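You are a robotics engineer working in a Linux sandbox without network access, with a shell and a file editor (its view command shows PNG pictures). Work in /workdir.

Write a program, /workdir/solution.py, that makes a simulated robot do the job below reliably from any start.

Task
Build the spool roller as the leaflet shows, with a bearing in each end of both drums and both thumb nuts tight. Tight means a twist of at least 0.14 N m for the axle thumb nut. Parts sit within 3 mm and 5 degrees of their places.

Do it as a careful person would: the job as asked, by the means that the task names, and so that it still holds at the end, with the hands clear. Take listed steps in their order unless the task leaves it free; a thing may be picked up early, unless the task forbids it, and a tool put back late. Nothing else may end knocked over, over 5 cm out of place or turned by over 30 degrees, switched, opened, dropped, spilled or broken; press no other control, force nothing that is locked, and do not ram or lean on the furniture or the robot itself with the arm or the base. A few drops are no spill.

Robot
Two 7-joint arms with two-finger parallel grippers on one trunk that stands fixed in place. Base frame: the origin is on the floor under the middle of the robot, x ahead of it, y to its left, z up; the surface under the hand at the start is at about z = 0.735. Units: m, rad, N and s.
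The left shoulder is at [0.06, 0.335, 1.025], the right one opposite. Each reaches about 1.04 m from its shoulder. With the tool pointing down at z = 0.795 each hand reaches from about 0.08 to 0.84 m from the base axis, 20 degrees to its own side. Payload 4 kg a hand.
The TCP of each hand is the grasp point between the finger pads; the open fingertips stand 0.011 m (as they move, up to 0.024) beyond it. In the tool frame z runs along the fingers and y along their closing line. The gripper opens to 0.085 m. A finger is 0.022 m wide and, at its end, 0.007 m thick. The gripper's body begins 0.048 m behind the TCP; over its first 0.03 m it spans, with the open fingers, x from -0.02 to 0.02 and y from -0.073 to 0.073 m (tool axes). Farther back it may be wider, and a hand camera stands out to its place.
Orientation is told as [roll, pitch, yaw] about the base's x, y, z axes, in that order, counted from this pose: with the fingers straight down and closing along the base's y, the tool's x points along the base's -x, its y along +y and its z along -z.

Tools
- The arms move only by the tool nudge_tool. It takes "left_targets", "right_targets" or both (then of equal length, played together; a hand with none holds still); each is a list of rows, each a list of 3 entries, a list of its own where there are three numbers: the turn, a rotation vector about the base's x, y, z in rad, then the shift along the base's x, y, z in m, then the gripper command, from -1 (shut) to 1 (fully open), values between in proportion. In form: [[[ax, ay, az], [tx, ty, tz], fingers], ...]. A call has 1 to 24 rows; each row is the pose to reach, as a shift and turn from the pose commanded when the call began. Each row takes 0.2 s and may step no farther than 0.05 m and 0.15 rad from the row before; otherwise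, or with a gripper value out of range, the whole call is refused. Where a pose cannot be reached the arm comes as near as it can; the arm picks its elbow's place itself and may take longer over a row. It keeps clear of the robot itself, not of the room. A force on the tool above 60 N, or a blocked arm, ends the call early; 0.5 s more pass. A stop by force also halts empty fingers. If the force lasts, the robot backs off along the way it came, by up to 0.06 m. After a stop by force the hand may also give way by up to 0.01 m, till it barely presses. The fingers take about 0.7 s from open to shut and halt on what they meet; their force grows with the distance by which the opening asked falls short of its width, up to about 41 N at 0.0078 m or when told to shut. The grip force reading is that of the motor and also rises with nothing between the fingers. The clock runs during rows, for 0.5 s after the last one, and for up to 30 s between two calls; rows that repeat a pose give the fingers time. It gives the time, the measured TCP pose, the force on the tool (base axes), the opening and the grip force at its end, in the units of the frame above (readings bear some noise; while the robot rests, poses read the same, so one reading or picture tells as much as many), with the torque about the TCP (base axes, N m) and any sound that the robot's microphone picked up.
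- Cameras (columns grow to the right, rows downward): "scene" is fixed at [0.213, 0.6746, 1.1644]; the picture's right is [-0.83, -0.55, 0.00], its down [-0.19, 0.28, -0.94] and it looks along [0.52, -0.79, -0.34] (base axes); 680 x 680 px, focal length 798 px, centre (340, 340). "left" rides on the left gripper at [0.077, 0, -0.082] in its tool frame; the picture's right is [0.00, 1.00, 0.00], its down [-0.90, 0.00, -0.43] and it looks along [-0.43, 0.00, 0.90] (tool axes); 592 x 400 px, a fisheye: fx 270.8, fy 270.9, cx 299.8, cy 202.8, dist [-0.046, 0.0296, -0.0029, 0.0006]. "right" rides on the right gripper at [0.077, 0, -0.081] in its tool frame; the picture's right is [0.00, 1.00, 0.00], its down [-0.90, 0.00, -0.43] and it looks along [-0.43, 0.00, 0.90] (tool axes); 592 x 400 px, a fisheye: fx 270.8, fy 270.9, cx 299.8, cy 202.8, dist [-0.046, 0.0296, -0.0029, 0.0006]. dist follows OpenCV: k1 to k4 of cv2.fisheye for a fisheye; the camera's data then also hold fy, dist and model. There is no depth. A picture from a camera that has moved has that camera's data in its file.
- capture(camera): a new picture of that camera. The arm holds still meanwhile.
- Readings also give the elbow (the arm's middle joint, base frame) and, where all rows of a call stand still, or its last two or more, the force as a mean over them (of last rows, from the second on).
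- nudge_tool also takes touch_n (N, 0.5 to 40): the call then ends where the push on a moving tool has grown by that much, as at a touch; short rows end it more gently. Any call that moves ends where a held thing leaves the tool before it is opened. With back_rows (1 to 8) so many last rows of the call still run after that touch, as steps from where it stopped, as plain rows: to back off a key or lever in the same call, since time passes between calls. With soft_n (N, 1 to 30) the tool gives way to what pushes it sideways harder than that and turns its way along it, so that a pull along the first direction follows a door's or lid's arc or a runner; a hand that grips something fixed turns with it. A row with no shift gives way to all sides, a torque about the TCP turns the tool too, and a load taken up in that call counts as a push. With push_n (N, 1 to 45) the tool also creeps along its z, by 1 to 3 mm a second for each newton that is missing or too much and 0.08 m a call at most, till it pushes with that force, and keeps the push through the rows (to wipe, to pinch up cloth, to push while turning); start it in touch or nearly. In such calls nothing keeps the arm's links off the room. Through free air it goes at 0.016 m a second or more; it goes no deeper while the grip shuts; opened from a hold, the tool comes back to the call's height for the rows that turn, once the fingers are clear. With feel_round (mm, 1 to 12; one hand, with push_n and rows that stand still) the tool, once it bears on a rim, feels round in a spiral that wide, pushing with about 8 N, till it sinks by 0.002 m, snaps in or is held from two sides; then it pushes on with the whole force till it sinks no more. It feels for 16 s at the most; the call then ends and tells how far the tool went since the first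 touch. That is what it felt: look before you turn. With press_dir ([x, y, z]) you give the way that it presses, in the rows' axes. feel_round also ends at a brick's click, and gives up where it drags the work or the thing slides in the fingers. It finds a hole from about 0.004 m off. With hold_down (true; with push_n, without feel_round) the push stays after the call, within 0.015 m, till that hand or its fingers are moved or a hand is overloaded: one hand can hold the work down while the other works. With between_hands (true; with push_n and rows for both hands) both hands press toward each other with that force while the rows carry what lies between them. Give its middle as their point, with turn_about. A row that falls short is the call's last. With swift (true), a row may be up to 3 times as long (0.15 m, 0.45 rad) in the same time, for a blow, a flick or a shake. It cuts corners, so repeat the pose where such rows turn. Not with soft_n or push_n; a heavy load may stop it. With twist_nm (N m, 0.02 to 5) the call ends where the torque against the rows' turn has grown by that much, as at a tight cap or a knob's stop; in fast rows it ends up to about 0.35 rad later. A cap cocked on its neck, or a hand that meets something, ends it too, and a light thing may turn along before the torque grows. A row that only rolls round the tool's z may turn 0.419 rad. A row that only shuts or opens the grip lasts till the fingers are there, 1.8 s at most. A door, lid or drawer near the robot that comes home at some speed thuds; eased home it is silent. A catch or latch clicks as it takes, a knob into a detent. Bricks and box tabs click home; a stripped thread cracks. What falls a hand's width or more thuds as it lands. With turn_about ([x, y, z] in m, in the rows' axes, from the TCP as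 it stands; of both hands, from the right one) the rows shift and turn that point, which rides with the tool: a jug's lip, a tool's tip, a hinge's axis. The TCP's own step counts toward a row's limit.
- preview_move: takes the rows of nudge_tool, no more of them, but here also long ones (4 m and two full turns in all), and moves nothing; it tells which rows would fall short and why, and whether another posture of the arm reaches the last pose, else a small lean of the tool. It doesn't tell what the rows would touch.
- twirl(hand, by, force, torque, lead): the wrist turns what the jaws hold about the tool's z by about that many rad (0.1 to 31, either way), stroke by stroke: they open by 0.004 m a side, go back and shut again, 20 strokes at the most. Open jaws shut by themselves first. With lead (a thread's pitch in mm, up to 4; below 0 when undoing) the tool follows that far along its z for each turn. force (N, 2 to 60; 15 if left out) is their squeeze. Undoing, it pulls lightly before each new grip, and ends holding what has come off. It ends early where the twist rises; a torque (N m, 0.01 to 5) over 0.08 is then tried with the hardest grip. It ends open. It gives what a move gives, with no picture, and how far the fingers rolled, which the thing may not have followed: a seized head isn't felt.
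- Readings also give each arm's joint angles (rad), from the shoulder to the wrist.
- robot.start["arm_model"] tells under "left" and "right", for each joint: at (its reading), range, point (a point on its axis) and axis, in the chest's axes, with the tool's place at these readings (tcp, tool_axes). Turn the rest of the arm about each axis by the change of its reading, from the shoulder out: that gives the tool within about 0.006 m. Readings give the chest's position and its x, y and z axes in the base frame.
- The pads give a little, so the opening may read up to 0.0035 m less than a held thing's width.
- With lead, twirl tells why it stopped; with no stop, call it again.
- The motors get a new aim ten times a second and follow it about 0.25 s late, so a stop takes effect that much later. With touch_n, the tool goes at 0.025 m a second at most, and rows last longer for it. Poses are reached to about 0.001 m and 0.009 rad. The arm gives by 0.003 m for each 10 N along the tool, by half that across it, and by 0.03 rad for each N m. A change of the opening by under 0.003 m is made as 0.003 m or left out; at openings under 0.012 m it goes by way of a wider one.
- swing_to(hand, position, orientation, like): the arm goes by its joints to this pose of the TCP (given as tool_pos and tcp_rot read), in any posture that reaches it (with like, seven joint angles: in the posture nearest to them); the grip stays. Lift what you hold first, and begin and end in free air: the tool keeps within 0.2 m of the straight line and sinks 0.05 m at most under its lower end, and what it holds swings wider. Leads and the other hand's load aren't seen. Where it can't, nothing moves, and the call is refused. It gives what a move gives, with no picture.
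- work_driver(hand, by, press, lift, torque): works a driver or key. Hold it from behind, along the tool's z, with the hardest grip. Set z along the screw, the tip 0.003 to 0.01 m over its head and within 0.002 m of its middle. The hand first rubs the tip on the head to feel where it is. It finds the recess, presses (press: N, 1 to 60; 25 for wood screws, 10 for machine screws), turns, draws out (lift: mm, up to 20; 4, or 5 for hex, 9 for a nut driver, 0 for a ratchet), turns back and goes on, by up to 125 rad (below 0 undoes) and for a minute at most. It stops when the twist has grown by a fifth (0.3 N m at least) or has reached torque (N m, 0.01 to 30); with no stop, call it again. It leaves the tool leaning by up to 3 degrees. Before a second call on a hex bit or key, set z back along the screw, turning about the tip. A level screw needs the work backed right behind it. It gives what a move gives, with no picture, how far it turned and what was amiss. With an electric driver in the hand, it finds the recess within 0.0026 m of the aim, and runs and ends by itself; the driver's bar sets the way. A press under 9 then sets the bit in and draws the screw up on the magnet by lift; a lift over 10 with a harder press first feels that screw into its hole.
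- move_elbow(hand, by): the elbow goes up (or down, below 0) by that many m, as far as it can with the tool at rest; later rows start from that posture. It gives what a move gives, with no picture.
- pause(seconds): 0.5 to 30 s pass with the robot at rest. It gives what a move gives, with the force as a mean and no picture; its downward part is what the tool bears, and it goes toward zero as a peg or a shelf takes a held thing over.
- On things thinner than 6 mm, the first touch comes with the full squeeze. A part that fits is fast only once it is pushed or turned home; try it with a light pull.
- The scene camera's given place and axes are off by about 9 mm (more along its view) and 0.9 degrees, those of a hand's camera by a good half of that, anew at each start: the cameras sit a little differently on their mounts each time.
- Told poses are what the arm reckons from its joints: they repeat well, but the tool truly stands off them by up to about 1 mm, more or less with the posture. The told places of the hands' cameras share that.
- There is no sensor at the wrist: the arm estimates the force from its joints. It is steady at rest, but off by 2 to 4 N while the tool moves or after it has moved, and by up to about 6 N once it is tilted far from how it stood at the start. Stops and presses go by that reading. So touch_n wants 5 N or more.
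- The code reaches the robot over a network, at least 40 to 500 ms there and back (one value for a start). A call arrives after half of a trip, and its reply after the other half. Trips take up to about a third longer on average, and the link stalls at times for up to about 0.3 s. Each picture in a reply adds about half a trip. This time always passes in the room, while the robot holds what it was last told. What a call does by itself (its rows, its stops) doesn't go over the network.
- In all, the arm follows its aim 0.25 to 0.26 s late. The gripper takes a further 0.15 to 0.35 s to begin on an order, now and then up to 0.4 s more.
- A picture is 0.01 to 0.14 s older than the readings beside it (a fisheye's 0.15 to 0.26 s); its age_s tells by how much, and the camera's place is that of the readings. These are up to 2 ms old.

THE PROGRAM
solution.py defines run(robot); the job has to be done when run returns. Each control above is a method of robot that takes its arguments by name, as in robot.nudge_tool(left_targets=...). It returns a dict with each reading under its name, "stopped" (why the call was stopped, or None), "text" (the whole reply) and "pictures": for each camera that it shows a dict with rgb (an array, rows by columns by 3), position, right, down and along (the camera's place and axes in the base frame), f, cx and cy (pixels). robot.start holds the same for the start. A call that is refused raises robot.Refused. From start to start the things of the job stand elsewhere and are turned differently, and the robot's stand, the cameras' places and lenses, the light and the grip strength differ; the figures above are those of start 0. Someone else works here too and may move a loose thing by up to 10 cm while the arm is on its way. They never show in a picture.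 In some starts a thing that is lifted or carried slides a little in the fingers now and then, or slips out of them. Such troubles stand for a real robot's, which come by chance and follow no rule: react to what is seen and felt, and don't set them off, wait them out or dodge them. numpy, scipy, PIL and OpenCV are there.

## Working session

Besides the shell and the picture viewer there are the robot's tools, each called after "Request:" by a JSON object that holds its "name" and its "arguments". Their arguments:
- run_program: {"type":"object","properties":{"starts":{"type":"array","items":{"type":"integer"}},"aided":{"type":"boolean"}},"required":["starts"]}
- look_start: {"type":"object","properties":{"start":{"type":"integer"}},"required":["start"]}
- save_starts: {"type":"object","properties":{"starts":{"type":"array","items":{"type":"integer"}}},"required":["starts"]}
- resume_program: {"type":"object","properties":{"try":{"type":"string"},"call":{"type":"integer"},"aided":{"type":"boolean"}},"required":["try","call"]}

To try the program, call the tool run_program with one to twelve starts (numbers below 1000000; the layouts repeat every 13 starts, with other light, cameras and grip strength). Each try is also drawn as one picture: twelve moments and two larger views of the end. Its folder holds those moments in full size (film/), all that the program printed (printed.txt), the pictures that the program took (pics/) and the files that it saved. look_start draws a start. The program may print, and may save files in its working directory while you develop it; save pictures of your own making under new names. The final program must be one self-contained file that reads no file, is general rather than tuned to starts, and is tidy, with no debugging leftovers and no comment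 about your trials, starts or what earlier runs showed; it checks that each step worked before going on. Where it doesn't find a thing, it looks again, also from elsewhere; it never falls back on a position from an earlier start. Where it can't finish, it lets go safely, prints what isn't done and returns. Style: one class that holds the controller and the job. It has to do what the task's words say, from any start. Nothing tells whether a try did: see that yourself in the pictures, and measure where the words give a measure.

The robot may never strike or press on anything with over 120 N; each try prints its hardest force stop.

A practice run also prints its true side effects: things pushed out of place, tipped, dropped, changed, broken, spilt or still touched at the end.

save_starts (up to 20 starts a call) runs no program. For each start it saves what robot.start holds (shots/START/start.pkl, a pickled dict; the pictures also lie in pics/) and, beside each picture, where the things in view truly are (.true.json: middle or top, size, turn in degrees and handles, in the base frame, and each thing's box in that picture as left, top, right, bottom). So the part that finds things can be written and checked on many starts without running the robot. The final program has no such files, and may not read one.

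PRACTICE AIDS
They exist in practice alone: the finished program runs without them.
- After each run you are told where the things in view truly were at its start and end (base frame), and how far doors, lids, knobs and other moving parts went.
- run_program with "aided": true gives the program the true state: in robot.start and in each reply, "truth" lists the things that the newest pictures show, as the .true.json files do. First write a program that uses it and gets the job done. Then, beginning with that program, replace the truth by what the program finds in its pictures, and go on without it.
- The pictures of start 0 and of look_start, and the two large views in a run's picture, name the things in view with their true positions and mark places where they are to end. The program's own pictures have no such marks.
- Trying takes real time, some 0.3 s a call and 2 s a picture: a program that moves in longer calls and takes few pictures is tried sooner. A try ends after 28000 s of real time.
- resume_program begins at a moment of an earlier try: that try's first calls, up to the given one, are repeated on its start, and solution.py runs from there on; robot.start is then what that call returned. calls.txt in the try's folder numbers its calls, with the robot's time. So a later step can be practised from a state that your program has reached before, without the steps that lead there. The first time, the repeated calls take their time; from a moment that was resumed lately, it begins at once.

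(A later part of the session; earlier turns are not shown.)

```bash
cd /workdir && wc -l src/*.py && cat build.sh rs.sh && cat src/a_geometry.py
```

```text
  301 src/a_geometry.py
  203 src/b_vision.py
  232 src/c_finding.py
  155 src/d_planning.py
  733 src/e_builder.py
  109 src/z_dev.py
 1733 total
#!/bin/bash
cd /workdir; cat src/[a-y]_*.py > core.py; cat core.py src/z_dev.py > solution.py
[ -n "$1" ] && echo "$1" >> solution.py
python -c "import ast;ast.parse(open('solution.py').read())"
#!/bin/bash
# rs.sh run "seat name" ['extra']  : builds a resuming program and tells the call number
t=$(grep "STATE $2 " runs/$1/dev.log | awk '{print $NF}')
./build.sh "RESUME='/workdir/runs/$1/state_${2// /_}.pkl'; $3"
grep -E " $t s pause" runs/$1/calls.txt
"""Builds the spool roller: two bearings, two drums, two more bearings, the loose cheek, two thumb nuts.

Parts are found by colour and measured by fitting their outlines to the pictures.  Every move is
checked against solid models of the hands and of the things on the table.
"""
from functools import lru_cache
from itertools import groupby, product
from types import SimpleNamespace

import cv2
import numpy as np
from scipy import ndimage
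from scipy.linalg import block_diag
from scipy.spatial.transform import Rotation

cv2.setNumThreads(1)

MM = 0.001
UP = np.array([0.0, 0.0, 1.0])
TABLE = 0.735
BOARD = TABLE + 11 * MM
HANDS = ("left", "right")
OTHER = {"left": "right", "right": "left"}
SIDE = {"left": 1.0, "right": -1.0}


# ---------------------------------------------------------------- poses (4 x 4 matrices)

def unit(v):
    return v / (np.linalg.norm(v, axis=-1, keepdims=True) + 1e-12)


def turn(vector):
    return Rotation.from_rotvec(vector).as_matrix()


def turn_vector(matrix):
    return Rotation.from_matrix(matrix).as_rotvec()


def frame(position=(0, 0, 0), rotation=np.eye(3)):
    pose = np.eye(4)
    pose[:3, :3], pose[:3, 3] = rotation, position
    return pose


def apply(pose, points):
    return np.asarray(points) @ pose[:3, :3].T + pose[:3, 3]


def shifted(pose, shift):
    return frame(pose[:3, 3] + shift, pose[:3, :3])


def nudged(pose, twist):
    """The pose shifted and turned about its own origin, both in base axes."""
    return frame(pose[:3, 3] + twist[:3], turn(twist[3:]) @ pose[:3, :3])


def twist_between(start, end):
    return np.r_[end[:3, 3] - start[:3, 3], turn_vector(end[:3, :3] @ start[:3, :3].T)]


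def near(start, end, distance, angle=0.1):
    twist = twist_between(start, end)
    return np.linalg.norm(twist[:3]) < distance and np.linalg.norm(twist[3:]) < angle


def heading(vector):
    return np.degrees(np.arctan2(vector[1], vector[0]))


def wrapped(degrees):
    return (degrees + 180.0) % 360.0 - 180.0


def leaning(azimuth, tilt):
    """The rotation whose z leans by tilt from straight up toward azimuth (degrees)."""
    return turn(np.radians(azimuth) * UP) @ turn([0, np.radians(tilt), 0])


def pointing(azimuth, tilt):
    """Tool axes with the fingers tilted from straight down toward azimuth, the camera ahead."""
    return leaning(azimuth, -tilt) @ np.diag([1.0, -1.0, -1.0])


def tilt_of(pose):
    return np.degrees(np.arccos(np.clip(pose[2, 2], -1, 1)))


# ---------------------------------------------------------------- solids
# One row a solid: centre, half sizes, round or not, colour, axes.

PLAIN, ORANGE, BLUE, RED, BRASS, BLACK, STEEL, GREY, HOLE, EYE = range(10)
NO_SOLIDS = np.zeros((0, 17))


def block(centre, half, colour=PLAIN, rotation=np.eye(3)):
    return np.r_[np.array(centre) * MM, np.array(half) * MM, 0, colour, rotation.ravel()][None]


def rod(radius, low, high, colour=PLAIN, x=0.0):
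    solid = block((x, 0, (low + high) / 2), (radius, radius, (high - low) / 2), colour)
    solid[0, 6] = 1
    return solid


def placed(solids, pose):
    solids = solids.copy()
    solids[:, :3] = apply(pose, solids[:, :3])
    solids[:, 8:] = (pose[:3, :3] @ solids[:, 8:].reshape(-1, 3, 3)).reshape(-1, 9)
    return solids


def in_solid_axes(vectors, solids):
    axes = solids[:, 8:].reshape(-1, 3, 3).transpose(1, 0, 2).reshape(3, -1)
    return (vectors @ axes).reshape(len(vectors), len(solids), 3)


def local_points(points, solids):
    return in_solid_axes(points, solids) - np.einsum("mi,mij->mj", solids[:, :3], solids[:, 8:].reshape(-1, 3, 3))


def distances(points, solids):
    """Signed distance of each point from each solid."""
    local = local_points(points, solids)
    beyond = np.abs(local) - solids[:, 3:6]
    rods = solids[:, 6] > 0
    beyond[:, rods, 0] = np.hypot(local[:, rods, 0], local[:, rods, 1]) - solids[rods, 3]
    beyond[:, rods, 1] = -1
    return np.linalg.norm(np.maximum(beyond, 0), axis=2) + np.minimum(beyond.max(2), 0)


def ray_depths(origin, rays, solids):
    """How far each ray runs to each solid; infinite where it misses."""
    start, way = local_points(origin[None], solids), in_solid_axes(rays, solids) + 1e-12
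    middle, spread = -start / way, solids[:, 3:6] / np.abs(way)
    rods = solids[:, 6] > 0
    s, w = start[:, rods, :2], way[:, rods, :2]
    square = (w * w).sum(2)
    nearest = -(s * w).sum(2) / square
    inside = nearest ** 2 - ((s * s).sum(2) - solids[rods, 3] ** 2) / square
    middle[:, rods, 0], spread[:, rods, 0] = nearest, np.sign(inside) * np.sqrt(np.abs(inside))
    enter, leave = (middle - spread).max(2), (middle + spread).min(2)
    return np.where((enter < leave) & (enter > 0), enter, np.inf)


def as_balls(solids):
    """Balls (centre, radius) that fill the solids."""
    balls = []
    for solid in solids:
        half = solid[3:6]
        radius = max(half.min(), half.max() / 12)
        room = np.maximum(half - radius, 0)
        steps = [np.linspace(-r, r, int(np.ceil(1.8 * r / radius)) + 1) for r in room]
        centres = np.array(list(product(*steps)))
        if solid[6]:
            centres[:, :2] *= np.minimum(1, room[0] / (np.hypot(*centres[:, :2].T) + 1e-9))[:, None]
        balls.append(np.c_[centres @ solid[8:].reshape(3, 3).T + solid[:3], np.full(len(centres), radius)])
    return np.vstack(balls)


def fingertip(opening):
    """How far the fingertips stand beyond the TCP."""
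    return np.interp(opening, [0.025, 0.045, 0.06, 0.085], [0.024, 0.022, 0.019, 0.011])


def hand_solids(opening):
    """Fingers, gripper, camera and last arm link, in the tool frame."""
    gap, tip = opening / MM / 2, fingertip(opening) / MM
    solids = [block((0, 0, -66), (20, max(60, gap + 31), 18)), rod(42, -150, -72), rod(47, -360, -140),
              block((84, 0, -97), (17, 17, 17)), block((55, 0, -112), (25, 12, 12)),
              block((-45, 0, -115), (12, 20, 22)), block((55, 0, -165), (25, 45, 20))]
    for side in (-1, 1):
        solids += [block((0, side * (gap + 3.75), tip - 19), (11, 3.75, 19)),
                   block((0, side * (gap + 9), tip - 30), (11, 6, 11)),
                   block((0, side * (gap + 16), tip - 53), (19, 17, 15))]
    return np.vstack(solids)


# ---------------------------------------------------------------- outlines
# One row a point of an edge: place, tangent, outward direction, the normals of the two faces that
# meet there, colour, and how squarely the first face has to be seen.

def edge_rows(points, tangents, outward, first, second, colour, squareness=0.0):
    columns = [np.broadcast_to(c, points.shape) for c in (points * MM, tangents, outward, first, second)]
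    return np.c_[np.hstack(columns), np.full(len(points), colour), np.full(len(points), squareness)]


def circle(radius, count, x=0.0):
    angle = np.linspace(0, 2 * np.pi, 2 * count + 1)[1::2]
    normals = np.c_[np.cos(angle), np.sin(angle), 0 * angle]
    return radius * normals + [x, 0, 0], normals


def polygon(corners, step):
    """Points and outward normals along a counterclockwise line."""
    points, normals = [], []
    for a, b in zip(corners, corners[1:]):
        way = np.r_[np.subtract(b, a), 0]
        count = max(1, round(np.linalg.norm(way) / step))
        points += [np.r_[a, 0] + way * (k + 0.5) / count for k in range(count)]
        normals += [np.cross(unit(way), UP)] * count
    return np.array(points), np.array(normals)


def rims(line, low, high, colour):
    """The lower and upper edge of a wall that stands on the line."""
    points, normals = line
    return np.vstack([edge_rows(points + z * UP, np.cross(UP, normals), normals + cap, cap, normals, colour)
                      for z, cap in ((low, -UP), (high, UP))])


def flanks(radius, low, high, count, colour, x=0.0):
    """Lines along a cylinder, of which a camera sees the two at its sides."""
    points, normals = circle(radius, 36, x)
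    half = turn(UP * np.pi / 36)
    return np.vstack([edge_rows(points + z * UP, UP, normals, normals @ half, normals @ half.T, colour)
                      for z in np.linspace(low, high, count + 2)[1:-1]])


def marking(line, z, facing, colour, inward=False, squareness=0.3):
    """The border of a patch of colour on a flat face."""
    points, normals = line
    return edge_rows(points + z * UP, np.cross(UP, normals), -normals if inward else normals, facing * UP,
                     0 * UP, colour, squareness)


def placed_edges(edges, pose):
    edges = edges.copy()
    edges[:, :15] = (edges[:, :15].reshape(-1, 3) @ pose[:3, :3].T).reshape(-1, 15)
    edges[:, :3] += pose[:3, 3]
    return edges


# ---------------------------------------------------------------- the kit (mm, about each part's middle)

AXLE_X = 50.0
AXLE_TIP = 92.5


def model(solids, edges, colour, radius, height, stand=0.0):
    """Stand is the height of the peg or supports on which the kit holds the part."""
    return SimpleNamespace(solids=np.vstack(solids), edges=np.vstack(edges), colour=colour, radius=radius * MM,
                           height=height * MM, stand=stand * MM)


def cheek_model(with_axles):
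    lobe = [(AXLE_X + 15 * np.cos(a), 15 * np.sin(a)) for a in np.radians(np.linspace(15, 142, 13))]
    half = [(0, -13), (28, -13), (36, -23), (72.6, -23), (72.9, -18.5), (66, -2)] + lobe + [(36, 8.7), (0, 9.3)]
    corners = half + [(-x, y) for x, y in half[-2::-1]]
    solids, edges = [block((0, -2, 0), (50, 10.5, 3.5), ORANGE)], [rims(polygon(corners, 3), -3.5, 3.5, ORANGE)]
    for x in (-AXLE_X, AXLE_X):
        solids += [rod(14.6, -3.5, 3.5, ORANGE, x), block((1.02 * x, -11, 0), (14.5, 11.5, 3.5), ORANGE),
                   block((1.3 * x, -19, 0), (6, 3.5, 3.5), ORANGE)]
        if with_axles:
            solids.append(rod(4, 3.5, AXLE_TIP, STEEL, x))
            edges.append(flanks(4, 20, 88, 10, STEEL, x))
        else:
            points, normals = circle(4.3, 20, x)
            edges.append(rims((points, -normals), -3.5, 3.5, EYE))
    return model(solids, edges, ORANGE, 20, 7, 0 if with_axles else 9)


def bearing_model():
    edges = [marking(circle(radius, 28), 3.5 * end, end, RED, inward)
             for end in (-1, 1) for radius, inward in ((9.3, False), (6.1, True))]
    return model([rod(11, -3.5, 3.5)], edges, RED, 11, 7, 7)


def drum_model():
    solids = [rod(15, -37, 37, BLUE), rod(18, -37, -34, BLUE), rod(18, 34, 37, BLUE)]
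    edges = [rims(circle(18, 40), -37, -34, BLUE), rims(circle(18, 40), 34, 37, BLUE), flanks(15, -34, 34, 14, BLUE)]
    return model(solids, edges, BLUE, 18, 74)


def nut_model():
    edges = [rims(circle(12.2, 32), -2.5, 7, BLACK), flanks(12.2, -2.5, 7, 3, BLACK),
             marking(circle(4, 16), 7, 1, HOLE), marking(circle(4, 10), -7, -1, HOLE, squareness=0.6),
             rims(circle(7.5, 24), -7, -2.5, BRASS), flanks(7.5, -7, -2.5, 2, BRASS)]
    return model([rod(12.2, -2.5, 7, BLACK), rod(7.5, -7, -2.5, BRASS)], edges, BLACK, 12.2, 14)


def board_model():
    line = polygon([(-300, -150), (300, -150), (300, 150), (-300, 150), (-300, -150)], 15)
    return model([block((0, 0, -5.5), (300, 150, 5.5))], [marking(line, 0, 1, GREY, squareness=0.1)], GREY, 0, 11)


MODELS = {"axle cheek": cheek_model(True), "loose cheek": cheek_model(False), "drum": drum_model(),
          "bearing": bearing_model(), "nut": nut_model(), "board": board_model()}
STANDS = {"bearing": np.vstack([rod(4, -3.5, 0.5), rod(8, -10.5, -3.5)]),
          "loose cheek": np.vstack([block((x, -2, -8), (5, 14, 4.5)) for x in (-27, 27)])}
LEAFLET = block((0, 240, 115), (225, 25, 150), PLAIN, turn([np.radians(-25), 0, 0]))
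TABLE_TOP = block((700, 0, TABLE / MM - 50), (900, 1200, 50))

# The leaflet's steps: the part, its places along the axle cheek, and the height of its middle above the cheek's.
STEPS = (("lower bearing", "bearing", (-AXLE_X, AXLE_X), 7.0),
         ("drum", "drum", (-AXLE_X, AXLE_X), 41.5),
         ("upper bearing", "bearing", (-AXLE_X, AXLE_X), 76.0),
         ("loose cheek", "loose cheek", (0.0,), 83.0),
         ("thumb nut", "nut", (-AXLE_X, AXLE_X), 94.0))
```

```bash
cd /workdir && cat src/b_vision.py
```

```text
# ---------------------------------------------------------------- pictures

# For each colour: weights of red, green and blue that make it stand out, and the least step of that
# sum, as a share of the brightness, that counts as an edge.  No weights: any change counts.
CUES = {ORANGE: ((1, -1, 0), 0.25), EYE: ((1, -1, 0), 0.25), BLUE: ((-0.5, -0.5, 1), 0.25),
        RED: ((1, -0.5, -0.5), 0.18), BRASS: ((0, 1, -1), 0.2), GREY: ((-1, 0, 1), 0.15),
        HOLE: ((-0.33, -0.33, -0.33), 0.25), BLACK: ((0, 0, 0), 0.12), STEEL: ((0, 0, 0), 0.12),
        PLAIN: ((0, 0, 0), 0.12)}
CUE_TABLE = np.array([np.r_[CUES[colour]] for colour in sorted(CUES)], np.float32)


def camera_pose(picture):
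    axes = np.column_stack([picture["right"], picture["down"], picture["along"]])
    return frame(picture["position"], Rotation.from_matrix(axes).as_matrix())


def lens_factor(picture, angle):
    return 1 + sum(k * angle ** (2 * n + 2) for n, k in enumerate(picture["dist"]))


def focal_lengths(picture):
    return np.array([picture["f"], picture.get("fy", picture["f"])])


def project(view, points):
    picture, local = view.picture, (points - view.pose[:3, 3]) @ view.pose[:3, :3]
    if "dist" in picture:
        off_axis = np.hypot(local[..., 0], local[..., 1]) + 1e-12
        angle = np.minimum(np.arctan2(off_axis, local[..., 2]), 1.5)
        scale = angle * lens_factor(picture, angle) / off_axis
    else:
        scale = 1 / np.maximum(local[..., 2], 1e-3)
    return local[..., :2] * scale[..., None] * focal_lengths(picture) + [picture["cx"], picture["cy"]]


def rays_through(view, pixels):
    picture = view.picture
    flat = (np.asarray(pixels, float) - [picture["cx"], picture["cy"]]) / focal_lengths(picture)
    if "dist" in picture:
        angle = off_axis = np.hypot(flat[:, 0], flat[:, 1]) + 1e-12
        for _ in range(6):
            angle = off_axis / lens_factor(picture, angle)
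        flat = flat * (np.tan(np.minimum(angle, 1.5)) / off_axis)[:, None]
    return unit(np.c_[flat, np.ones(len(flat))]) @ view.pose[:3, :3].T


def on_level(view, rays, z):
    eye = view.pose[:3, 3]
    return eye + rays * ((z - eye[2]) / np.minimum(rays[:, 2], -0.02))[:, None]


def in_picture(view, pixels, border=6):
    picture = view.picture
    rows, columns = picture["rgb"].shape[:2]
    inside = (np.abs(pixels - [columns / 2, rows / 2]) < [columns / 2 - border, rows / 2 - border]).all(-1)
    if "dist" in picture:
        inside &= np.hypot(pixels[..., 0] - columns / 2, pixels[..., 1] - rows / 2) < columns / 2 - border - 6
    return inside


def sample(view, pixels):
    pixels = pixels.astype(np.float32)
    return cv2.remap(view.picture["rgb"], pixels[..., 0], pixels[..., 1], cv2.INTER_LINEAR).astype(np.float32)


def standout(rgb, colour):
    return rgb @ CUE_TABLE[colour, :3] / (rgb.mean(-1) + 10)


def near_sight(eye, centre, radius, solids):
    """The solids that may cover, or lie behind, a ball as seen from the eye."""
    way, offsets = unit(centre - eye), solids[:, :3] - eye
    along = offsets @ way
    aside = np.linalg.norm(offsets - along[:, None] * way, axis=1)
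    cone = 1.2 * radius * np.maximum(along / np.linalg.norm(centre - eye), 1)
    return solids[aside < np.linalg.norm(solids[:, 3:6], axis=1) + cone]


def seen_edges(view, edges, solids):
    """Those edge points that the view should show, with the direction across the edge."""
    eye = view.pose[:3, 3]
    back = unit(eye - edges[:, :3])
    shown = ((back * edges[:, 9:12]).sum(1) > edges[:, 16]) != ((back * edges[:, 12:15]).sum(1) > 0)
    edges, back = edges[shown], back[shown]
    shown = in_picture(view, project(view, edges[:, :3]))
    edges, back = edges[shown], back[shown]
    across = unit(np.cross(edges[:, 3:6], back))
    across *= np.sign((across * edges[:, 6:9]).sum(1))[:, None]
    if len(edges):
        centre = edges[:, :3].mean(0)
        solids = near_sight(eye, centre, np.linalg.norm(edges[:, :3] - centre, axis=1).max(), solids)
        probes = edges[:, :3] + 0.8 * MM * across + 0.3 * MM * edges[:, 9:12] - eye
        depths = ray_depths(eye, unit(probes), solids)
        covered = depths < np.linalg.norm(probes, axis=1)[:, None] - 1 * MM
        blended = np.isfinite(depths) & (solids[:, 7] == edges[:, 15:16])
        shown = ~(covered | blended).any(1)
        edges, across = edges[shown], across[shown]
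    return edges[:, :3], across, edges[:, 15].astype(int)


def edge_offsets(view, points, across, colours, reach):
    """Searches across each edge point for the edge: its offset in pixels, and whether there is one."""
    pixel = np.linalg.norm(points - view.pose[:3, 3], axis=1) / view.picture["f"]
    steps = np.arange(-reach - 2.5, reach + 2.6, 0.5)
    rgb = sample(view, project(view, points[:, None] + (across * pixel[:, None])[:, None] * steps[:, None]))
    weights, least = CUE_TABLE[colours, :3], CUE_TABLE[colours, 3]
    level, brightness = np.einsum("nkc,nc->nk", rgb, weights), rgb.mean(2) + 10
    by_hue = np.abs(weights.sum(1)) < 0.1
    share = np.where(by_hue[:, None], level / brightness, np.sign(weights.sum(1))[:, None] * np.log(brightness))
    drop = share[:, :-4] - share[:, 4:]
    slope = np.maximum(level[:, :-2] - level[:, 2:], 0)[:, 1:-1]
    free = ~weights.any(1)
    if free.any():
        logs = np.log(rgb[free] + 10)
        drop[free] = np.sqrt(((logs[:, :-4] - logs[:, 4:]) ** 2).mean(2))
        slope[free] = ((rgb[free][:, :-2] - rgb[free][:, 2:]) ** 2).sum(2)[:, 1:-1]
    steps = steps[2:-2]
    rows = np.arange(len(points))
    best = 3 + (drop * np.exp(-0.5 * (steps / reach) ** 2))[:, 3:-3].argmax(1)
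    window = best[:, None] + np.arange(-3, 4)
    mass = slope[rows[:, None], window] ** 2 + 1e-6
    peak = drop[rows, best]
    found = (peak > least) & (peak >= 0.9 * drop[rows[:, None], window].max(1))
    glow = 0.25 * np.isin(colours, (ORANGE, EYE)) - 0.3 * (colours == BLUE)
    return (mass * steps[window]).sum(1) / mass.sum(1) - glow, found, pixel


def edge_pulls(view, edges, solids, reach):
    """For the edges found: their points, the pixels that a metre of shift is worth, their offsets.

    Also, by colour, how many edge points the view should show and how many it does show in place.
    """
    points, across, colours = seen_edges(view, edges, solids)
    if len(points) < 6:
        return np.zeros((0, 3)), np.zeros((0, 3)), np.zeros(0), np.zeros((2, len(CUE_TABLE)))
    offsets, found, pixel = edge_offsets(view, points, across, colours, reach)
    in_place = found / (1 + (offsets / 1.3) ** 4)
    counts = [np.bincount(colours, weights, len(CUE_TABLE)) for weights in (None, in_place)]
    return points[found], (across / pixel[:, None])[found], offsets[found], np.array(counts)


def fit(things, views, obstacles, reaches=(6, 3, 2, 2), mount=None):
    """Moves the things until their outlines lie on the edges in the views, and notes how well they do.

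    A thing's leeway says how far it may shift and turn; all views but the last may slip a little.
    Given the leeway of the camera on its mount, this corrects the camera too and returns that.
    """
    slips = [SLIP] * (len(views) - 1) + [SLIP * (1e-3 if mount is None else 1)]
    leeways = [thing.leeway for thing in things] + slips + [SLIP * 1e-3 if mount is None else mount]
    stiffness = block_diag(*[np.linalg.inv(leeway @ leeway.T) for leeway in leeways])
    state = np.zeros((len(leeways), 6))
    starts = [thing.pose for thing in things]
    for reach in reaches:
        solids = np.vstack([obstacles] + [placed(thing.solids, thing.pose) for thing in things])
        counts = np.zeros((len(things), len(views), 2, len(CUE_TABLE)))
        rows, offsets = [], []
        for v, view in enumerate(views):
            mounted = view.pose @ nudged(np.eye(4), state[-1])
            slipped = SimpleNamespace(picture=view.picture, pose=nudged(mounted, state[len(things) + v]))
            eye, axes, blockers = slipped.pose[:3, 3], slipped.pose[:3, :3], np.vstack([solids, view.hands])
            for n, thing in enumerate(things):
                points, pull, offset, counts[n, v] = edge_pulls(slipped, placed_edges(thing.edges, thing.pose),
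                                                                blockers, reach)
                row, lever = np.zeros((len(pull), len(leeways), 6)), np.cross(points - eye, pull)
                row[:, n] = np.c_[pull, np.cross(points - thing.pose[:3, 3], pull)]
                row[:, len(things) + v] = -np.c_[pull, lever]
                row[:, -1] = -np.c_[pull @ axes, lever @ axes]
                rows.append(row.reshape(len(pull), state.size))
                offsets.append(offset)
        rows, offsets = np.vstack(rows), np.concatenate(offsets)
        step = np.zeros(state.size)
        for softness in (reach / 2, reach / 3, reach / 4):
            weighted = rows.T / (1 + ((offsets - rows @ step) / softness) ** 2)
            step = np.linalg.solve(weighted @ rows + stiffness, weighted @ offsets - stiffness @ state.ravel())
        state += step.reshape(-1, 6)
        for thing, start, twist, count in zip(things, starts, state, counts):
            thing.pose, thing.expected, thing.matched = nudged(start, twist), count[:, 0], count[:, 1]
            thing.match = thing.matched.sum() / (thing.expected.sum() + 5)
    return nudged(np.eye(4), state[-1])


def leeway_of(shift, turns, axes=np.eye(3)):
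    """Standard deviations (mm, degrees) along and about the given axes."""
    return np.kron(np.eye(2), axes) @ np.diag(np.r_[np.multiply(shift, MM), np.radians(turns)])


SLIP = leeway_of((0.5, 0.5, 0.5), (0.12, 0.12, 0.12))
RESTING = leeway_of((10, 10, 0.05), (0.02, 0.02, 15))
LEVEL = leeway_of((10, 10, 4), (0.02, 0.02, 15))
FREE = leeway_of((6, 6, 3), (15, 15, 15))
ON_AXLE = leeway_of((0.3, 0.3, 5), (0.2, 0.2, 0.2))
MOUNTING = leeway_of((5, 5, 5), (0.5, 0.5, 0.5))


def new_thing(kind, pose=None, leeway=RESTING):
    """A thing whose pose is None isn't known to be anywhere."""
    return SimpleNamespace(kind=kind, pose=pose, leeway=leeway, match=0.0, **vars(MODELS[kind]))


def copy_of(thing, **changes):
    return SimpleNamespace(**{**vars(thing), **changes})
```

```bash
cd /workdir && cat src/c_finding.py
```

```text
# ---------------------------------------------------------------- finding things

def top_grid(cell, reach):
    """Points at the board's height, in rows along x, as far as the arms work."""
    axes = np.arange(0.65 - reach, 0.65 + reach, cell), np.arange(-1.5 * reach, 1.5 * reach, cell), BOARD
    return np.stack(np.meshgrid(*axes, indexing="ij"), -1)[:, :, 0]


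def unhidden(view, points, solids):
    eye = view.pose[:3, 3]
    depths = ray_depths(eye, unit(points - eye), solids).min(1, initial=np.inf)
    return in_picture(view, project(view, points)) & (depths > np.linalg.norm(points - eye, axis=1))


def find_board(views):
    """The board's pose, with its y toward the leaflet, from where the table's wood shows round it."""
    cell = 10 * MM
    grid = top_grid(cell, 0.5)
    seen, wood = np.zeros((2,) + grid.shape[:2], np.float32)
    for view in views:
        shown = unhidden(view, grid.reshape(-1, 3), view.hands).reshape(seen.shape)
        rgb = sample(view, project(view, grid))
        seen += shown
        wood += shown & (standout(rgb, GREY) < -0.25) & (standout(rgb, ORANGE) < 0.55)
    bare = np.where(wood > 0, -2, np.minimum(seen, 1)).astype(np.float32)
    wood /= np.maximum(seen, 1)
    offsets = np.stack(np.meshgrid(*[np.arange(-42, 43) * cell] * 2, indexing="ij"), -1)
    trials = []
    for angle in np.radians(np.arange(0, 180, 2)):
        axes = turn(angle * UP)
        beyond = (np.abs(offsets @ axes[:2, :2]) - [0.3, 0.15]).max(-1)
        inside, band = (beyond < 0).astype(np.float32), (np.abs(beyond - 0.02) < 0.02).astype(np.float32)
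        score = sum(cv2.filter2D(field, -1, mask / mask.sum(), borderType=cv2.BORDER_CONSTANT)
                    for field, mask in ((bare, inside), (wood, band)))
        trials.append((score.max(), frame(grid.reshape(-1, 3)[score.argmax()], axes)))
    score, pose = max(trials, key=lambda trial: trial[0])
    local = apply(np.linalg.inv(pose), grid)
    strips = [(np.abs(local[..., 0]) < 0.17) & (np.abs(local[..., 1] - side * 0.24) < 0.06) for side in (1, -1)]
    near, far = (wood[strip & (seen > 0)].sum() / ((seen[strip] > 0).sum() + 20) for strip in strips)
    board = new_thing("board", pose if near < far else pose @ frame(rotation=turn(np.pi * UP)))
    board.match = score
    return board


def floor_under(board, points):
    return np.where((np.abs(apply(np.linalg.inv(board.pose), points)[..., :2]) < [0.3, 0.15]).all(-1), BOARD, TABLE)


def support_under(board, point, solids):
    return max(floor_under(board, point), point[2] - ray_depths(point, -UP[None], solids).min(initial=1))


def colour_strength(rgb, colour):
    """How strongly a top view shows the colour: from 1 on it counts."""
    red, green, blue = np.moveaxis(rgb / (rgb.mean(2, keepdims=True) + 10), 2, 0)
    if colour == BLACK:
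        disc = cv2.getStructuringElement(cv2.MORPH_ELLIPSE, (25, 25))
        return cv2.GaussianBlur(cv2.morphologyEx(np.log(rgb.max(2) + 10), cv2.MORPH_BLACKHAT, disc), (0, 0), 3.5) / 0.28
    return np.clip({ORANGE: (red - green) / 0.5, BLUE: (2 * blue - red - green) / 0.9,
                    RED: np.minimum(red - green, 3 * (red + 2 * blue - 3 * green)) / 0.2}[colour], 0, 2)


def patches(views, colour, board, blockers):
    """The middle and lengthwise heading of each patch of the colour that the views agree on."""
    level, least, most = {ORANGE: (10, 100, 2500), BLUE: (30, 80, 2500), RED: (10, 8, 200), BLACK: (8, 1, 9)}[colour]
    grid = top_grid(2 * MM, 0.4)
    grid[..., 2] = cv2.blur(floor_under(board, grid), (9, 9)) + level * MM
    blockers = np.vstack([blockers, placed(LEAFLET, board.pose)])
    total, seen = np.zeros((2,) + grid.shape[:2])
    for view in views:
        coarse = grid[1::3, 1::3]
        shown = np.linalg.norm(coarse - view.pose[:3, 3], axis=2) < 0.42
        shown[shown] = unhidden(view, coarse[shown], np.vstack([view.hands, blockers]))
        shown = cv2.erode(cv2.resize(shown.astype(np.float32), grid.shape[1::-1]), np.ones((3, 3)))
        weight = shown / np.linalg.norm(grid - view.pose[:3, 3], axis=2) ** 2
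        total += weight * colour_strength(cv2.GaussianBlur(sample(view, project(view, grid)), (0, 0), 0.6), colour)
        seen += weight
    strength = total / (seen + 1)
    if colour == BLACK:
        strength *= strength >= cv2.dilate(strength, np.ones((9, 9)))
    count, labels = cv2.connectedComponents(cv2.morphologyEx(np.uint8(strength > 0.8), cv2.MORPH_CLOSE, np.ones((5, 5))))
    for label in range(1, count):
        points, weights = grid[labels == label], np.maximum(strength[labels == label], 0) ** 3
        if least <= len(points) <= most:
            middle = weights @ points / weights.sum()
            yield middle, heading(np.linalg.eigh((points - middle).T @ (points - middle))[1][:, -1])


def lumps(views, colour, centre, solids):
    """The middle and long axis of the largest lumps of the colour in the space above the centre, besides the solids."""
    across = np.arange(-0.12, 0.12, 3 * MM)
    grid = centre + np.stack(np.meshgrid(across, across, np.arange(-9, 112, 3) * MM), -1).transpose(2, 0, 1, 3)
    coloured = np.array([[colour_strength(sample(view, project(view, level)), colour) > 0.7 for level in grid]
                         for view in views])
    kept = coloured.sum(0) > 1
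    points, votes = grid[kept], 0
    for view, shows in zip(views, coloured[:, kept]):
        eye = view.pose[:3, 3]
        explained = np.isfinite(ray_depths(eye, unit(points - eye), solids[solids[:, 7] == colour])).any(1)
        votes += unhidden(view, points, np.vstack([solids, view.hands])) * np.where(shows, ~explained, -len(views))
    kept[kept] = (votes > 1) & (distances(points, solids).min(1, initial=1) > 2 * MM)
    labels = ndimage.label(ndimage.binary_dilation(kept, iterations=3))[0][kept]
    for label in np.argsort(-np.bincount(labels))[:min(3, labels.max(initial=0))]:
        points = grid[kept][labels == label]
        middle = points.mean(0)
        yield middle, np.linalg.eigh((points - middle).T @ (points - middle))[1][:, -1]


def resting_ways(part, length):
    """How a part may lie: its rotation, the height of its middle above the floor, and its leeway."""
    flat = (part.height + part.stand) / 2
    if part.colour == ORANGE:
        return [(leaning(length + flip, 0), flat, LEVEL) for flip in (0, 180)]
    if part.kind == "drum":
        return [(np.eye(3), flat, LEVEL), (leaning(length, 90), part.radius, LEVEL)]
    level = [(leaning(0, tilt), flat, LEVEL) for tilt in ((0, 180) if part.kind == "nut" else (0,))]
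    return level + [(leaning(azimuth, tilt), part.radius, FREE) for azimuth in range(0, 360, 30) for tilt in (50, 92)]


def resting_guesses(part, point, length, view, board, obstacles):
    """Poses, with their leeways, in which the part would rest and show at the point in the view."""
    sight, guesses = unit(point - view.pose[:3, 3])[None], []
    floors = {round(support_under(board, point + 5 * MM * UP + offset, obstacles), 3)
              for offset in [0, *circle(15 * MM + part.height / 2, 8)[0]]}
    for (rotation, height, leeway), floor in product(resting_ways(part, length), floors):
        offsets = np.outer((-20, 20), rotation[:, 0]) if part.colour == ORANGE else circle(7, 5 * (leeway is LEVEL))[0]
        guesses += [(frame(on_level(view, sight, floor + height)[0] + offset * MM, rotation), leeway)
                    for offset in [0, *offsets]]
    return guesses


def odd_guesses(part, middle, axis):
    """Poses, with their leeways, in which the part would fill a lump."""
    ways = [(rotation, leeway) for rotation, _, leeway in resting_ways(part, heading(axis))]
    along = leaning(heading(axis), np.degrees(np.arccos(axis[2])))
    if part.colour == ORANGE:
        ways += [(along @ turn(np.radians(roll) * UP) @ leaning(0, -90), FREE) for roll in range(0, 360, 30)]
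    if part.kind == "drum":
        ways.append((along, FREE))
    shifts = (-20, 0, 20) if part.colour in (ORANGE, BLUE) else (0,)
    return [(frame(middle + shift * MM * axis, rotation), leeway) for (rotation, leeway), shift in product(ways, shifts)]


def evidence(thing):
    return thing.matched.sum() - 0.5 * thing.expected.sum()


def all_solids(things):
    return np.vstack([NO_SOLIDS] + [placed(thing.solids, thing.pose) for thing in things if thing.pose is not None])


def is_level(pose):
    return abs(pose[2, 2]) > np.cos(np.radians(14))


def best_views(point, views, obstacles):
    def remoteness(view):
        shown = unhidden(view, point + MM * circle(14, 8)[0], np.vstack([view.hands, obstacles])).mean()
        return np.linalg.norm(point - view.pose[:3, 3]) + 1 - shown

    return sorted(views, key=remoteness)[:4]


def identify(part, guesses, views, obstacles, at_first=1):
    """The part, lying in the way that explains the views best; the guesses are sifted in the first of them."""
    pixel = np.linalg.norm(guesses[0][0][:3, 3] - views[0].pose[:3, 3]) / views[0].picture["f"]
    reach = max(4, round((12 if part.colour == ORANGE else 6) * MM / pixel))
    trials = [copy_of(part, pose=pose, leeway=leeway) for pose, leeway in guesses]
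    for trial in trials:
        fit([trial], views[:at_first], obstacles, (reach, reach // 2, 3, 2))
    trials = sorted(trials, key=evidence)
    trials = [trial for leeway in (LEVEL, FREE) for trial in [t for t in trials if t.leeway is leeway][-4:]]
    for trial in trials:
        fit([trial], views[::-1], obstacles, (6, 3, 2, 2))
    return max(trials, key=lambda trial: evidence(trial) - 0.2 * trial.expected.sum() * (trial.leeway is FREE and is_level(trial.pose)))


def rest_gap(thing, board, obstacles):
    """How far the thing lies under the nearest height at which it can rest."""
    rest = support_under(board, thing.pose[:3, 3], obstacles) - thing.pose[2, 3]
    rest += thing.height / 2 if is_level(thing.pose) else thing.radius
    return min(rest, rest + thing.stand, key=abs)


def settle(thing, board, obstacles):
    gap = rest_gap(thing, board, obstacles)
    if thing.leeway is LEVEL and abs(gap) < 20 * MM:
        thing.pose, thing.leeway = shifted(thing.pose, gap * UP), RESTING


def convincing(thing, obstacles):
    """The views show enough of the thing, its axles too if it has any, and it isn't inside another."""
    axles = thing.expected[:, STEEL].sum()
    return (thing.match > 0.5 and evidence(thing) > 5 and (axles < 15 or thing.matched[:, STEEL].sum() > 0.3 * axles)
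            and distances(thing.pose[None, :3, 3], obstacles).min(initial=1) > 2 * MM)


def find_things(part, views, board, known):
    """Things like the part that the views show, besides those known; the clearest first."""
    found = []
    for point, length in patches(views, part.colour, board, all_solids(known)):
        obstacles = all_solids(known + found)
        if distances(point[None], obstacles).min(initial=1) > 6 * MM:
            best = best_views(point, views, obstacles)
            thing = identify(part, resting_guesses(part, point, length, best[0], board, obstacles), best, obstacles)
            if convincing(thing, obstacles):
                found.append(thing)
    return sorted(found, key=evidence, reverse=True)


def camera_correction(views, board):
    """How the camera truly sits on its mount, from views of the same parts from several sides."""
    for seed in views:
        things = []
        for kind in ("axle cheek", "loose cheek", "drum", "bearing"):
            things += [thing for thing in find_things(new_thing(kind), [seed], board, things) if thing.leeway is LEVEL]
        if not any(thing.colour == ORANGE for thing in things):
            continue
        ordered = sorted(views, key=lambda view: np.linalg.norm(twist_between(seed.pose, view.pose)[3:]))
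        correction = np.eye(4)
        for count in range(2, len(views) + 3):
            if count > len(views):
                for thing in things:
                    settle(thing, board, NO_SOLIDS)
            corrected = [copy_of(view, pose=view.pose @ correction) for view in ordered[:count]]
            correction = correction @ fit(things, corrected, NO_SOLIDS, (14, 8, 4, 2) if count <= len(views) else (3, 2),
                                          MOUNTING)
        if max(thing.match for thing in things if thing.colour == ORANGE) > 0.7:
            return correction
    return None
```

```bash
cd /workdir && cat src/d_planning.py
```

```text
# ---------------------------------------------------------------- reach, room and grips

SHOULDER = {hand: np.array([0.06, 0.335 * SIDE[hand], 1.025]) for hand in HANDS}
UPPER_ARM, FOREARM, WRIST = 0.421, 0.314, 0.3095
CARRY_HEIGHT = BOARD + 114 * MM
AZIMUTHS = range(0, 360, 15)
PARKED = {hand: frame((0.6, 0.41 * SIDE[hand], 0.89), pointing(-10 * SIDE[hand], 15)) for hand in HANDS}
AT_EASE = {hand: frame((0.58, 0.18 * SIDE[hand], 0.92), pointing(-20 * SIDE[hand], 0)) for hand in HANDS}
ALOFT = {hand: np.array([0.47, 0.3 * SIDE[hand], 1.15]) for hand in HANDS}
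FROM_TOP = frame(rotation=pointing(180, -40)) @ frame((0, 0, -30 * MM))
EASY_JOINTS = [0.0, 0.3, 0.0, 1.4, 0.0, 1.4, 0.0]
PITCH, STROKE_STEP, TIGHT = 1.25 * MM, 10, 0.155

# The line along which the pads touch a part (its middle and half its length), the part's width there,
# and how far beyond the TCP that line is best held, all in mm.
HOLDS = {"bearing": ((0, 0, 0), 3, 22, 19), "loose cheek": ((0, -1.85, 0), 3.2, 22.3, 19),
         "nut": ((0, 0, 2.25), 4.5, 24.4, 19), "drum": ((0, 0, 35.5), 1.5, 36, 10), "lying drum": ((0, 0, 0), 9, 30, 18.5)}
ROUGH_HOLDS = [((offset, 0, 0), 2, 26, 17) for offset in (0, 6, -6)]

# Tilts of the hand and what each costs: the best ones let its camera see both the part and the axle.
FITTING_TILTS = {"bearing": {37: 0, 25: 0.5, 15: 0.8, 0: 1}, "drum": {20: 0, 10: 0.5, 30: 0.7, 0: 1},
                 "loose cheek": {45: 0, 30: 0.5, 15: 1, 0: 1.3}}
TURNING_TILTS = {tilt: (tilt / 60) ** 2 for tilt in range(-40, 61, 10)}


def azimuth_of(hand, pose):
    """Where the hand's camera side faces, counted so that the wrist can turn from any value to any other."""
    middle = -25 * SIDE[hand]
    return middle + wrapped(heading(pose[:3, 1]) + 90 - middle)


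def arm_joints(hand, pose):
    """The elbow, when it is as high as it can be, and the wrist."""
    wrist = pose[:3, 3] - WRIST * pose[:3, 2]
    span, way = np.linalg.norm(wrist - SHOULDER[hand]), unit(wrist - SHOULDER[hand])
    along = (span ** 2 + UPPER_ARM ** 2 - FOREARM ** 2) / (2 * span)
    return SHOULDER[hand] + along * way + max(UPPER_ARM ** 2 - along ** 2, 0) ** 0.5 * unit(UP - way * way[2]), wrist


def strain(hand, pose):
    """How awkward the pose is for the arm; infinite if it is out of reach."""
    elbow, wrist = arm_joints(hand, pose)
    span = np.linalg.norm(wrist - SHOULDER[hand])
    facing = heading(wrist - SHOULDER[hand])
    swing, bend = azimuth_of(hand, pose) - facing, unit(wrist - elbow) @ pose[:3, 2]
    if not 0.35 < span < 0.727 or SIDE[hand] * facing < -55 or abs(swing) > 156 or bend < -0.35:
        return np.inf
    stretch, crossing = max(span - 0.66, 0.45 - span, 0), max(0.05 - SIDE[hand] * wrist[1], 0)
    return (swing / 90) ** 2 + (stretch / 0.05) ** 2 + (crossing / 0.1) ** 2


@lru_cache(maxsize=None)
def hand_balls(opening):
    """The hand as balls in the tool frame, with the corners of its fingertips."""
    corners = product((-11 * MM, 11 * MM), np.outer((-1, 1), (opening / 2, opening / 2 + 7.5 * MM)).ravel())
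    return np.vstack([as_balls(hand_solids(opening))] + [(x, y, fingertip(opening), 0) for x, y in corners])


def gaps(hand, pose, balls, solids):
    """How near the balls that ride with the tool, and the arm, come to each solid."""
    elbow, wrist = arm_joints(hand, pose)
    arm = np.c_[np.vstack([np.linspace(SHOULDER[hand], elbow, 7), np.linspace(elbow, wrist, 6)]), np.full(13, 0.055)]
    balls = np.vstack([np.c_[apply(pose, balls[:, :3]), balls[:, 3]], arm])
    return (distances(balls[:, :3], solids) - balls[:, 3:]).min(0)


def raised(pose, balls, way=UP):
    """The pose drawn back until everything that rides with the tool is above the tallest part."""
    lowest = (apply(pose, balls[:, :3])[:, 2] - balls[:, 3]).min()
    return shifted(pose, way * max(CARRY_HEIGHT - lowest, 0) / way[2])


def sweep(hand, start, end):
    """Small steps from start to end that turn the way round which the wrist can."""
    swing = np.radians(azimuth_of(hand, end) - azimuth_of(hand, start)) * np.r_[0, 0, 0, UP]
    twist = twist_between(start, nudged(end, -swing))
    count = 1 + int(max(np.linalg.norm(twist[:3]) / 0.04, np.linalg.norm(np.abs(twist[3:]) + np.abs(swing[3:])) / 0.135))
    return [nudged(nudged(start, twist * share), swing * share) for share in np.linspace(0, 1, count + 1)[1:]]


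def route(hand, start, end, balls, solids):
    """The lowest way from start to end that is in reach and keeps clear, or None."""
    least = min(12 * MM, *(gaps(hand, pose, balls, solids).min() - 2 * MM for pose in (start, end)))
    level = min(raised(pose, balls)[2, 3] for pose in (start, end))
    for height in level + np.array([0, 0.015, 0.035, 0.07, 0.12, 0.18, 0.25]):
        corners = [raised(shifted(pose, max(height - pose[2, 3], 0) * UP), balls) for pose in (start, end)]
        legs = [sweep(hand, a, b) for a, b in zip([start] + corners, corners + [end]) if not np.allclose(a, b)]
        poses = sum(legs, [])
        if all(np.linalg.norm(arm_joints(hand, pose)[1] - SHOULDER[hand]) < 0.731
               and gaps(hand, pose, balls, solids).min() > least for pose in poses):
            return poses
    return None


def cheapest(hand, poses, balls, solids, dislike=None, load=(), straight=False):
    """The cost of the best of the poses, and that pose.  The first two solids are the table and the board.

    The hand comes from above, or straight along its fingers, and has to reach that far with its load.
    """
    best, costs = (np.inf, None), [strain(hand, pose) + (dislike(pose) if dislike else 0) for pose in poses]
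    for index in np.argsort(costs):
        pose, cost = poses[index], costs[index]
        if cost >= best[0]:
            break
        above = raised(pose, np.vstack([balls, *load]), -pose[:3, 2] if straight else UP)
        if np.isfinite(strain(hand, above)):
            way = twist_between(pose, above)
            room = np.min([gaps(hand, nudged(pose, way * share), balls, solids) for share in (0, 0.15, 0.5, 1)], 0)
            cost += 2 * (np.clip(1 - room[2:] / (12 * MM), 0, 1) ** 2).sum()
            if room.min() > 0.5 * MM and cost < best[0]:
                best = cost, pose
    return best


def hold_of(part):
    return HOLDS["lying drum" if part.kind == "drum" and not is_level(part.pose) else part.kind]


def design_grip(hold, rotation, rests):
    """The cost and the pose, in the part's frame, of the fullest grip with these tool axes.

    The fingertips stay off the floor at each rest: a pose of the part and the floor's height there.
    """
    middle, half, width, depth = (np.multiply(value, MM) for value in hold)
    tip = fingertip(width)
    spots = np.array(list(product(np.arange(-8, 8.1, 0.5), [0], np.arange(6, 27, 0.5)))) * MM
    line = spots[:, None] + np.linspace(-half, half, 21)[:, None] * rotation[2]
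    bare = 1 - ((np.abs(line[..., 0]) < 10.5 * MM) & (line[..., 2] < tip - 0.3 * MM)).mean(1)
    cost = (3 * bare) ** 2 + ((spots - depth * UP) ** 2).sum(1) / (12 * MM) ** 2
    for pose, floor in rests:
        corners = np.array(list(product((-11 * MM, 11 * MM), np.multiply((-1, 1), width / 2 + 16 * MM), [tip]))) - spots[:, None]
        cost[apply(pose, middle)[2] + (corners @ (pose[2, :3] @ rotation)).min(1) < floor + 1.2 * MM] = np.inf
    cost[bare > 0.65] = np.inf
    return cost.min(), frame(middle - rotation @ spots[cost.argmin()], rotation)


def spun(position, lean=0, azimuths=AZIMUTHS):
    return [frame(position, leaning(azimuth, lean)) for azimuth in azimuths]


def same_poses(part):
    """The poses that a part's roundness makes equal to its own, each with its y about level."""
    if part.colour == ORANGE:
        return [part.pose]
    axis = part.pose[:3, 2] * (-1 if part.kind != "nut" and part.pose[2, 2] < 0 else 1)
    if is_level(part.pose):
        return spun(part.pose[:3, 3], 0 if axis[2] > 0 else 180)
    rotation = leaning(heading(axis), np.degrees(np.arccos(axis[2])))
    return [frame(part.pose[:3, 3], rotation @ turn(np.radians(roll) * UP)) for roll in (0, 7, -7, 14, -14)]


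def right_way_up(part):
    return is_level(part.pose) and (part.kind != "nut" or part.pose[2, 2] > 0)
```

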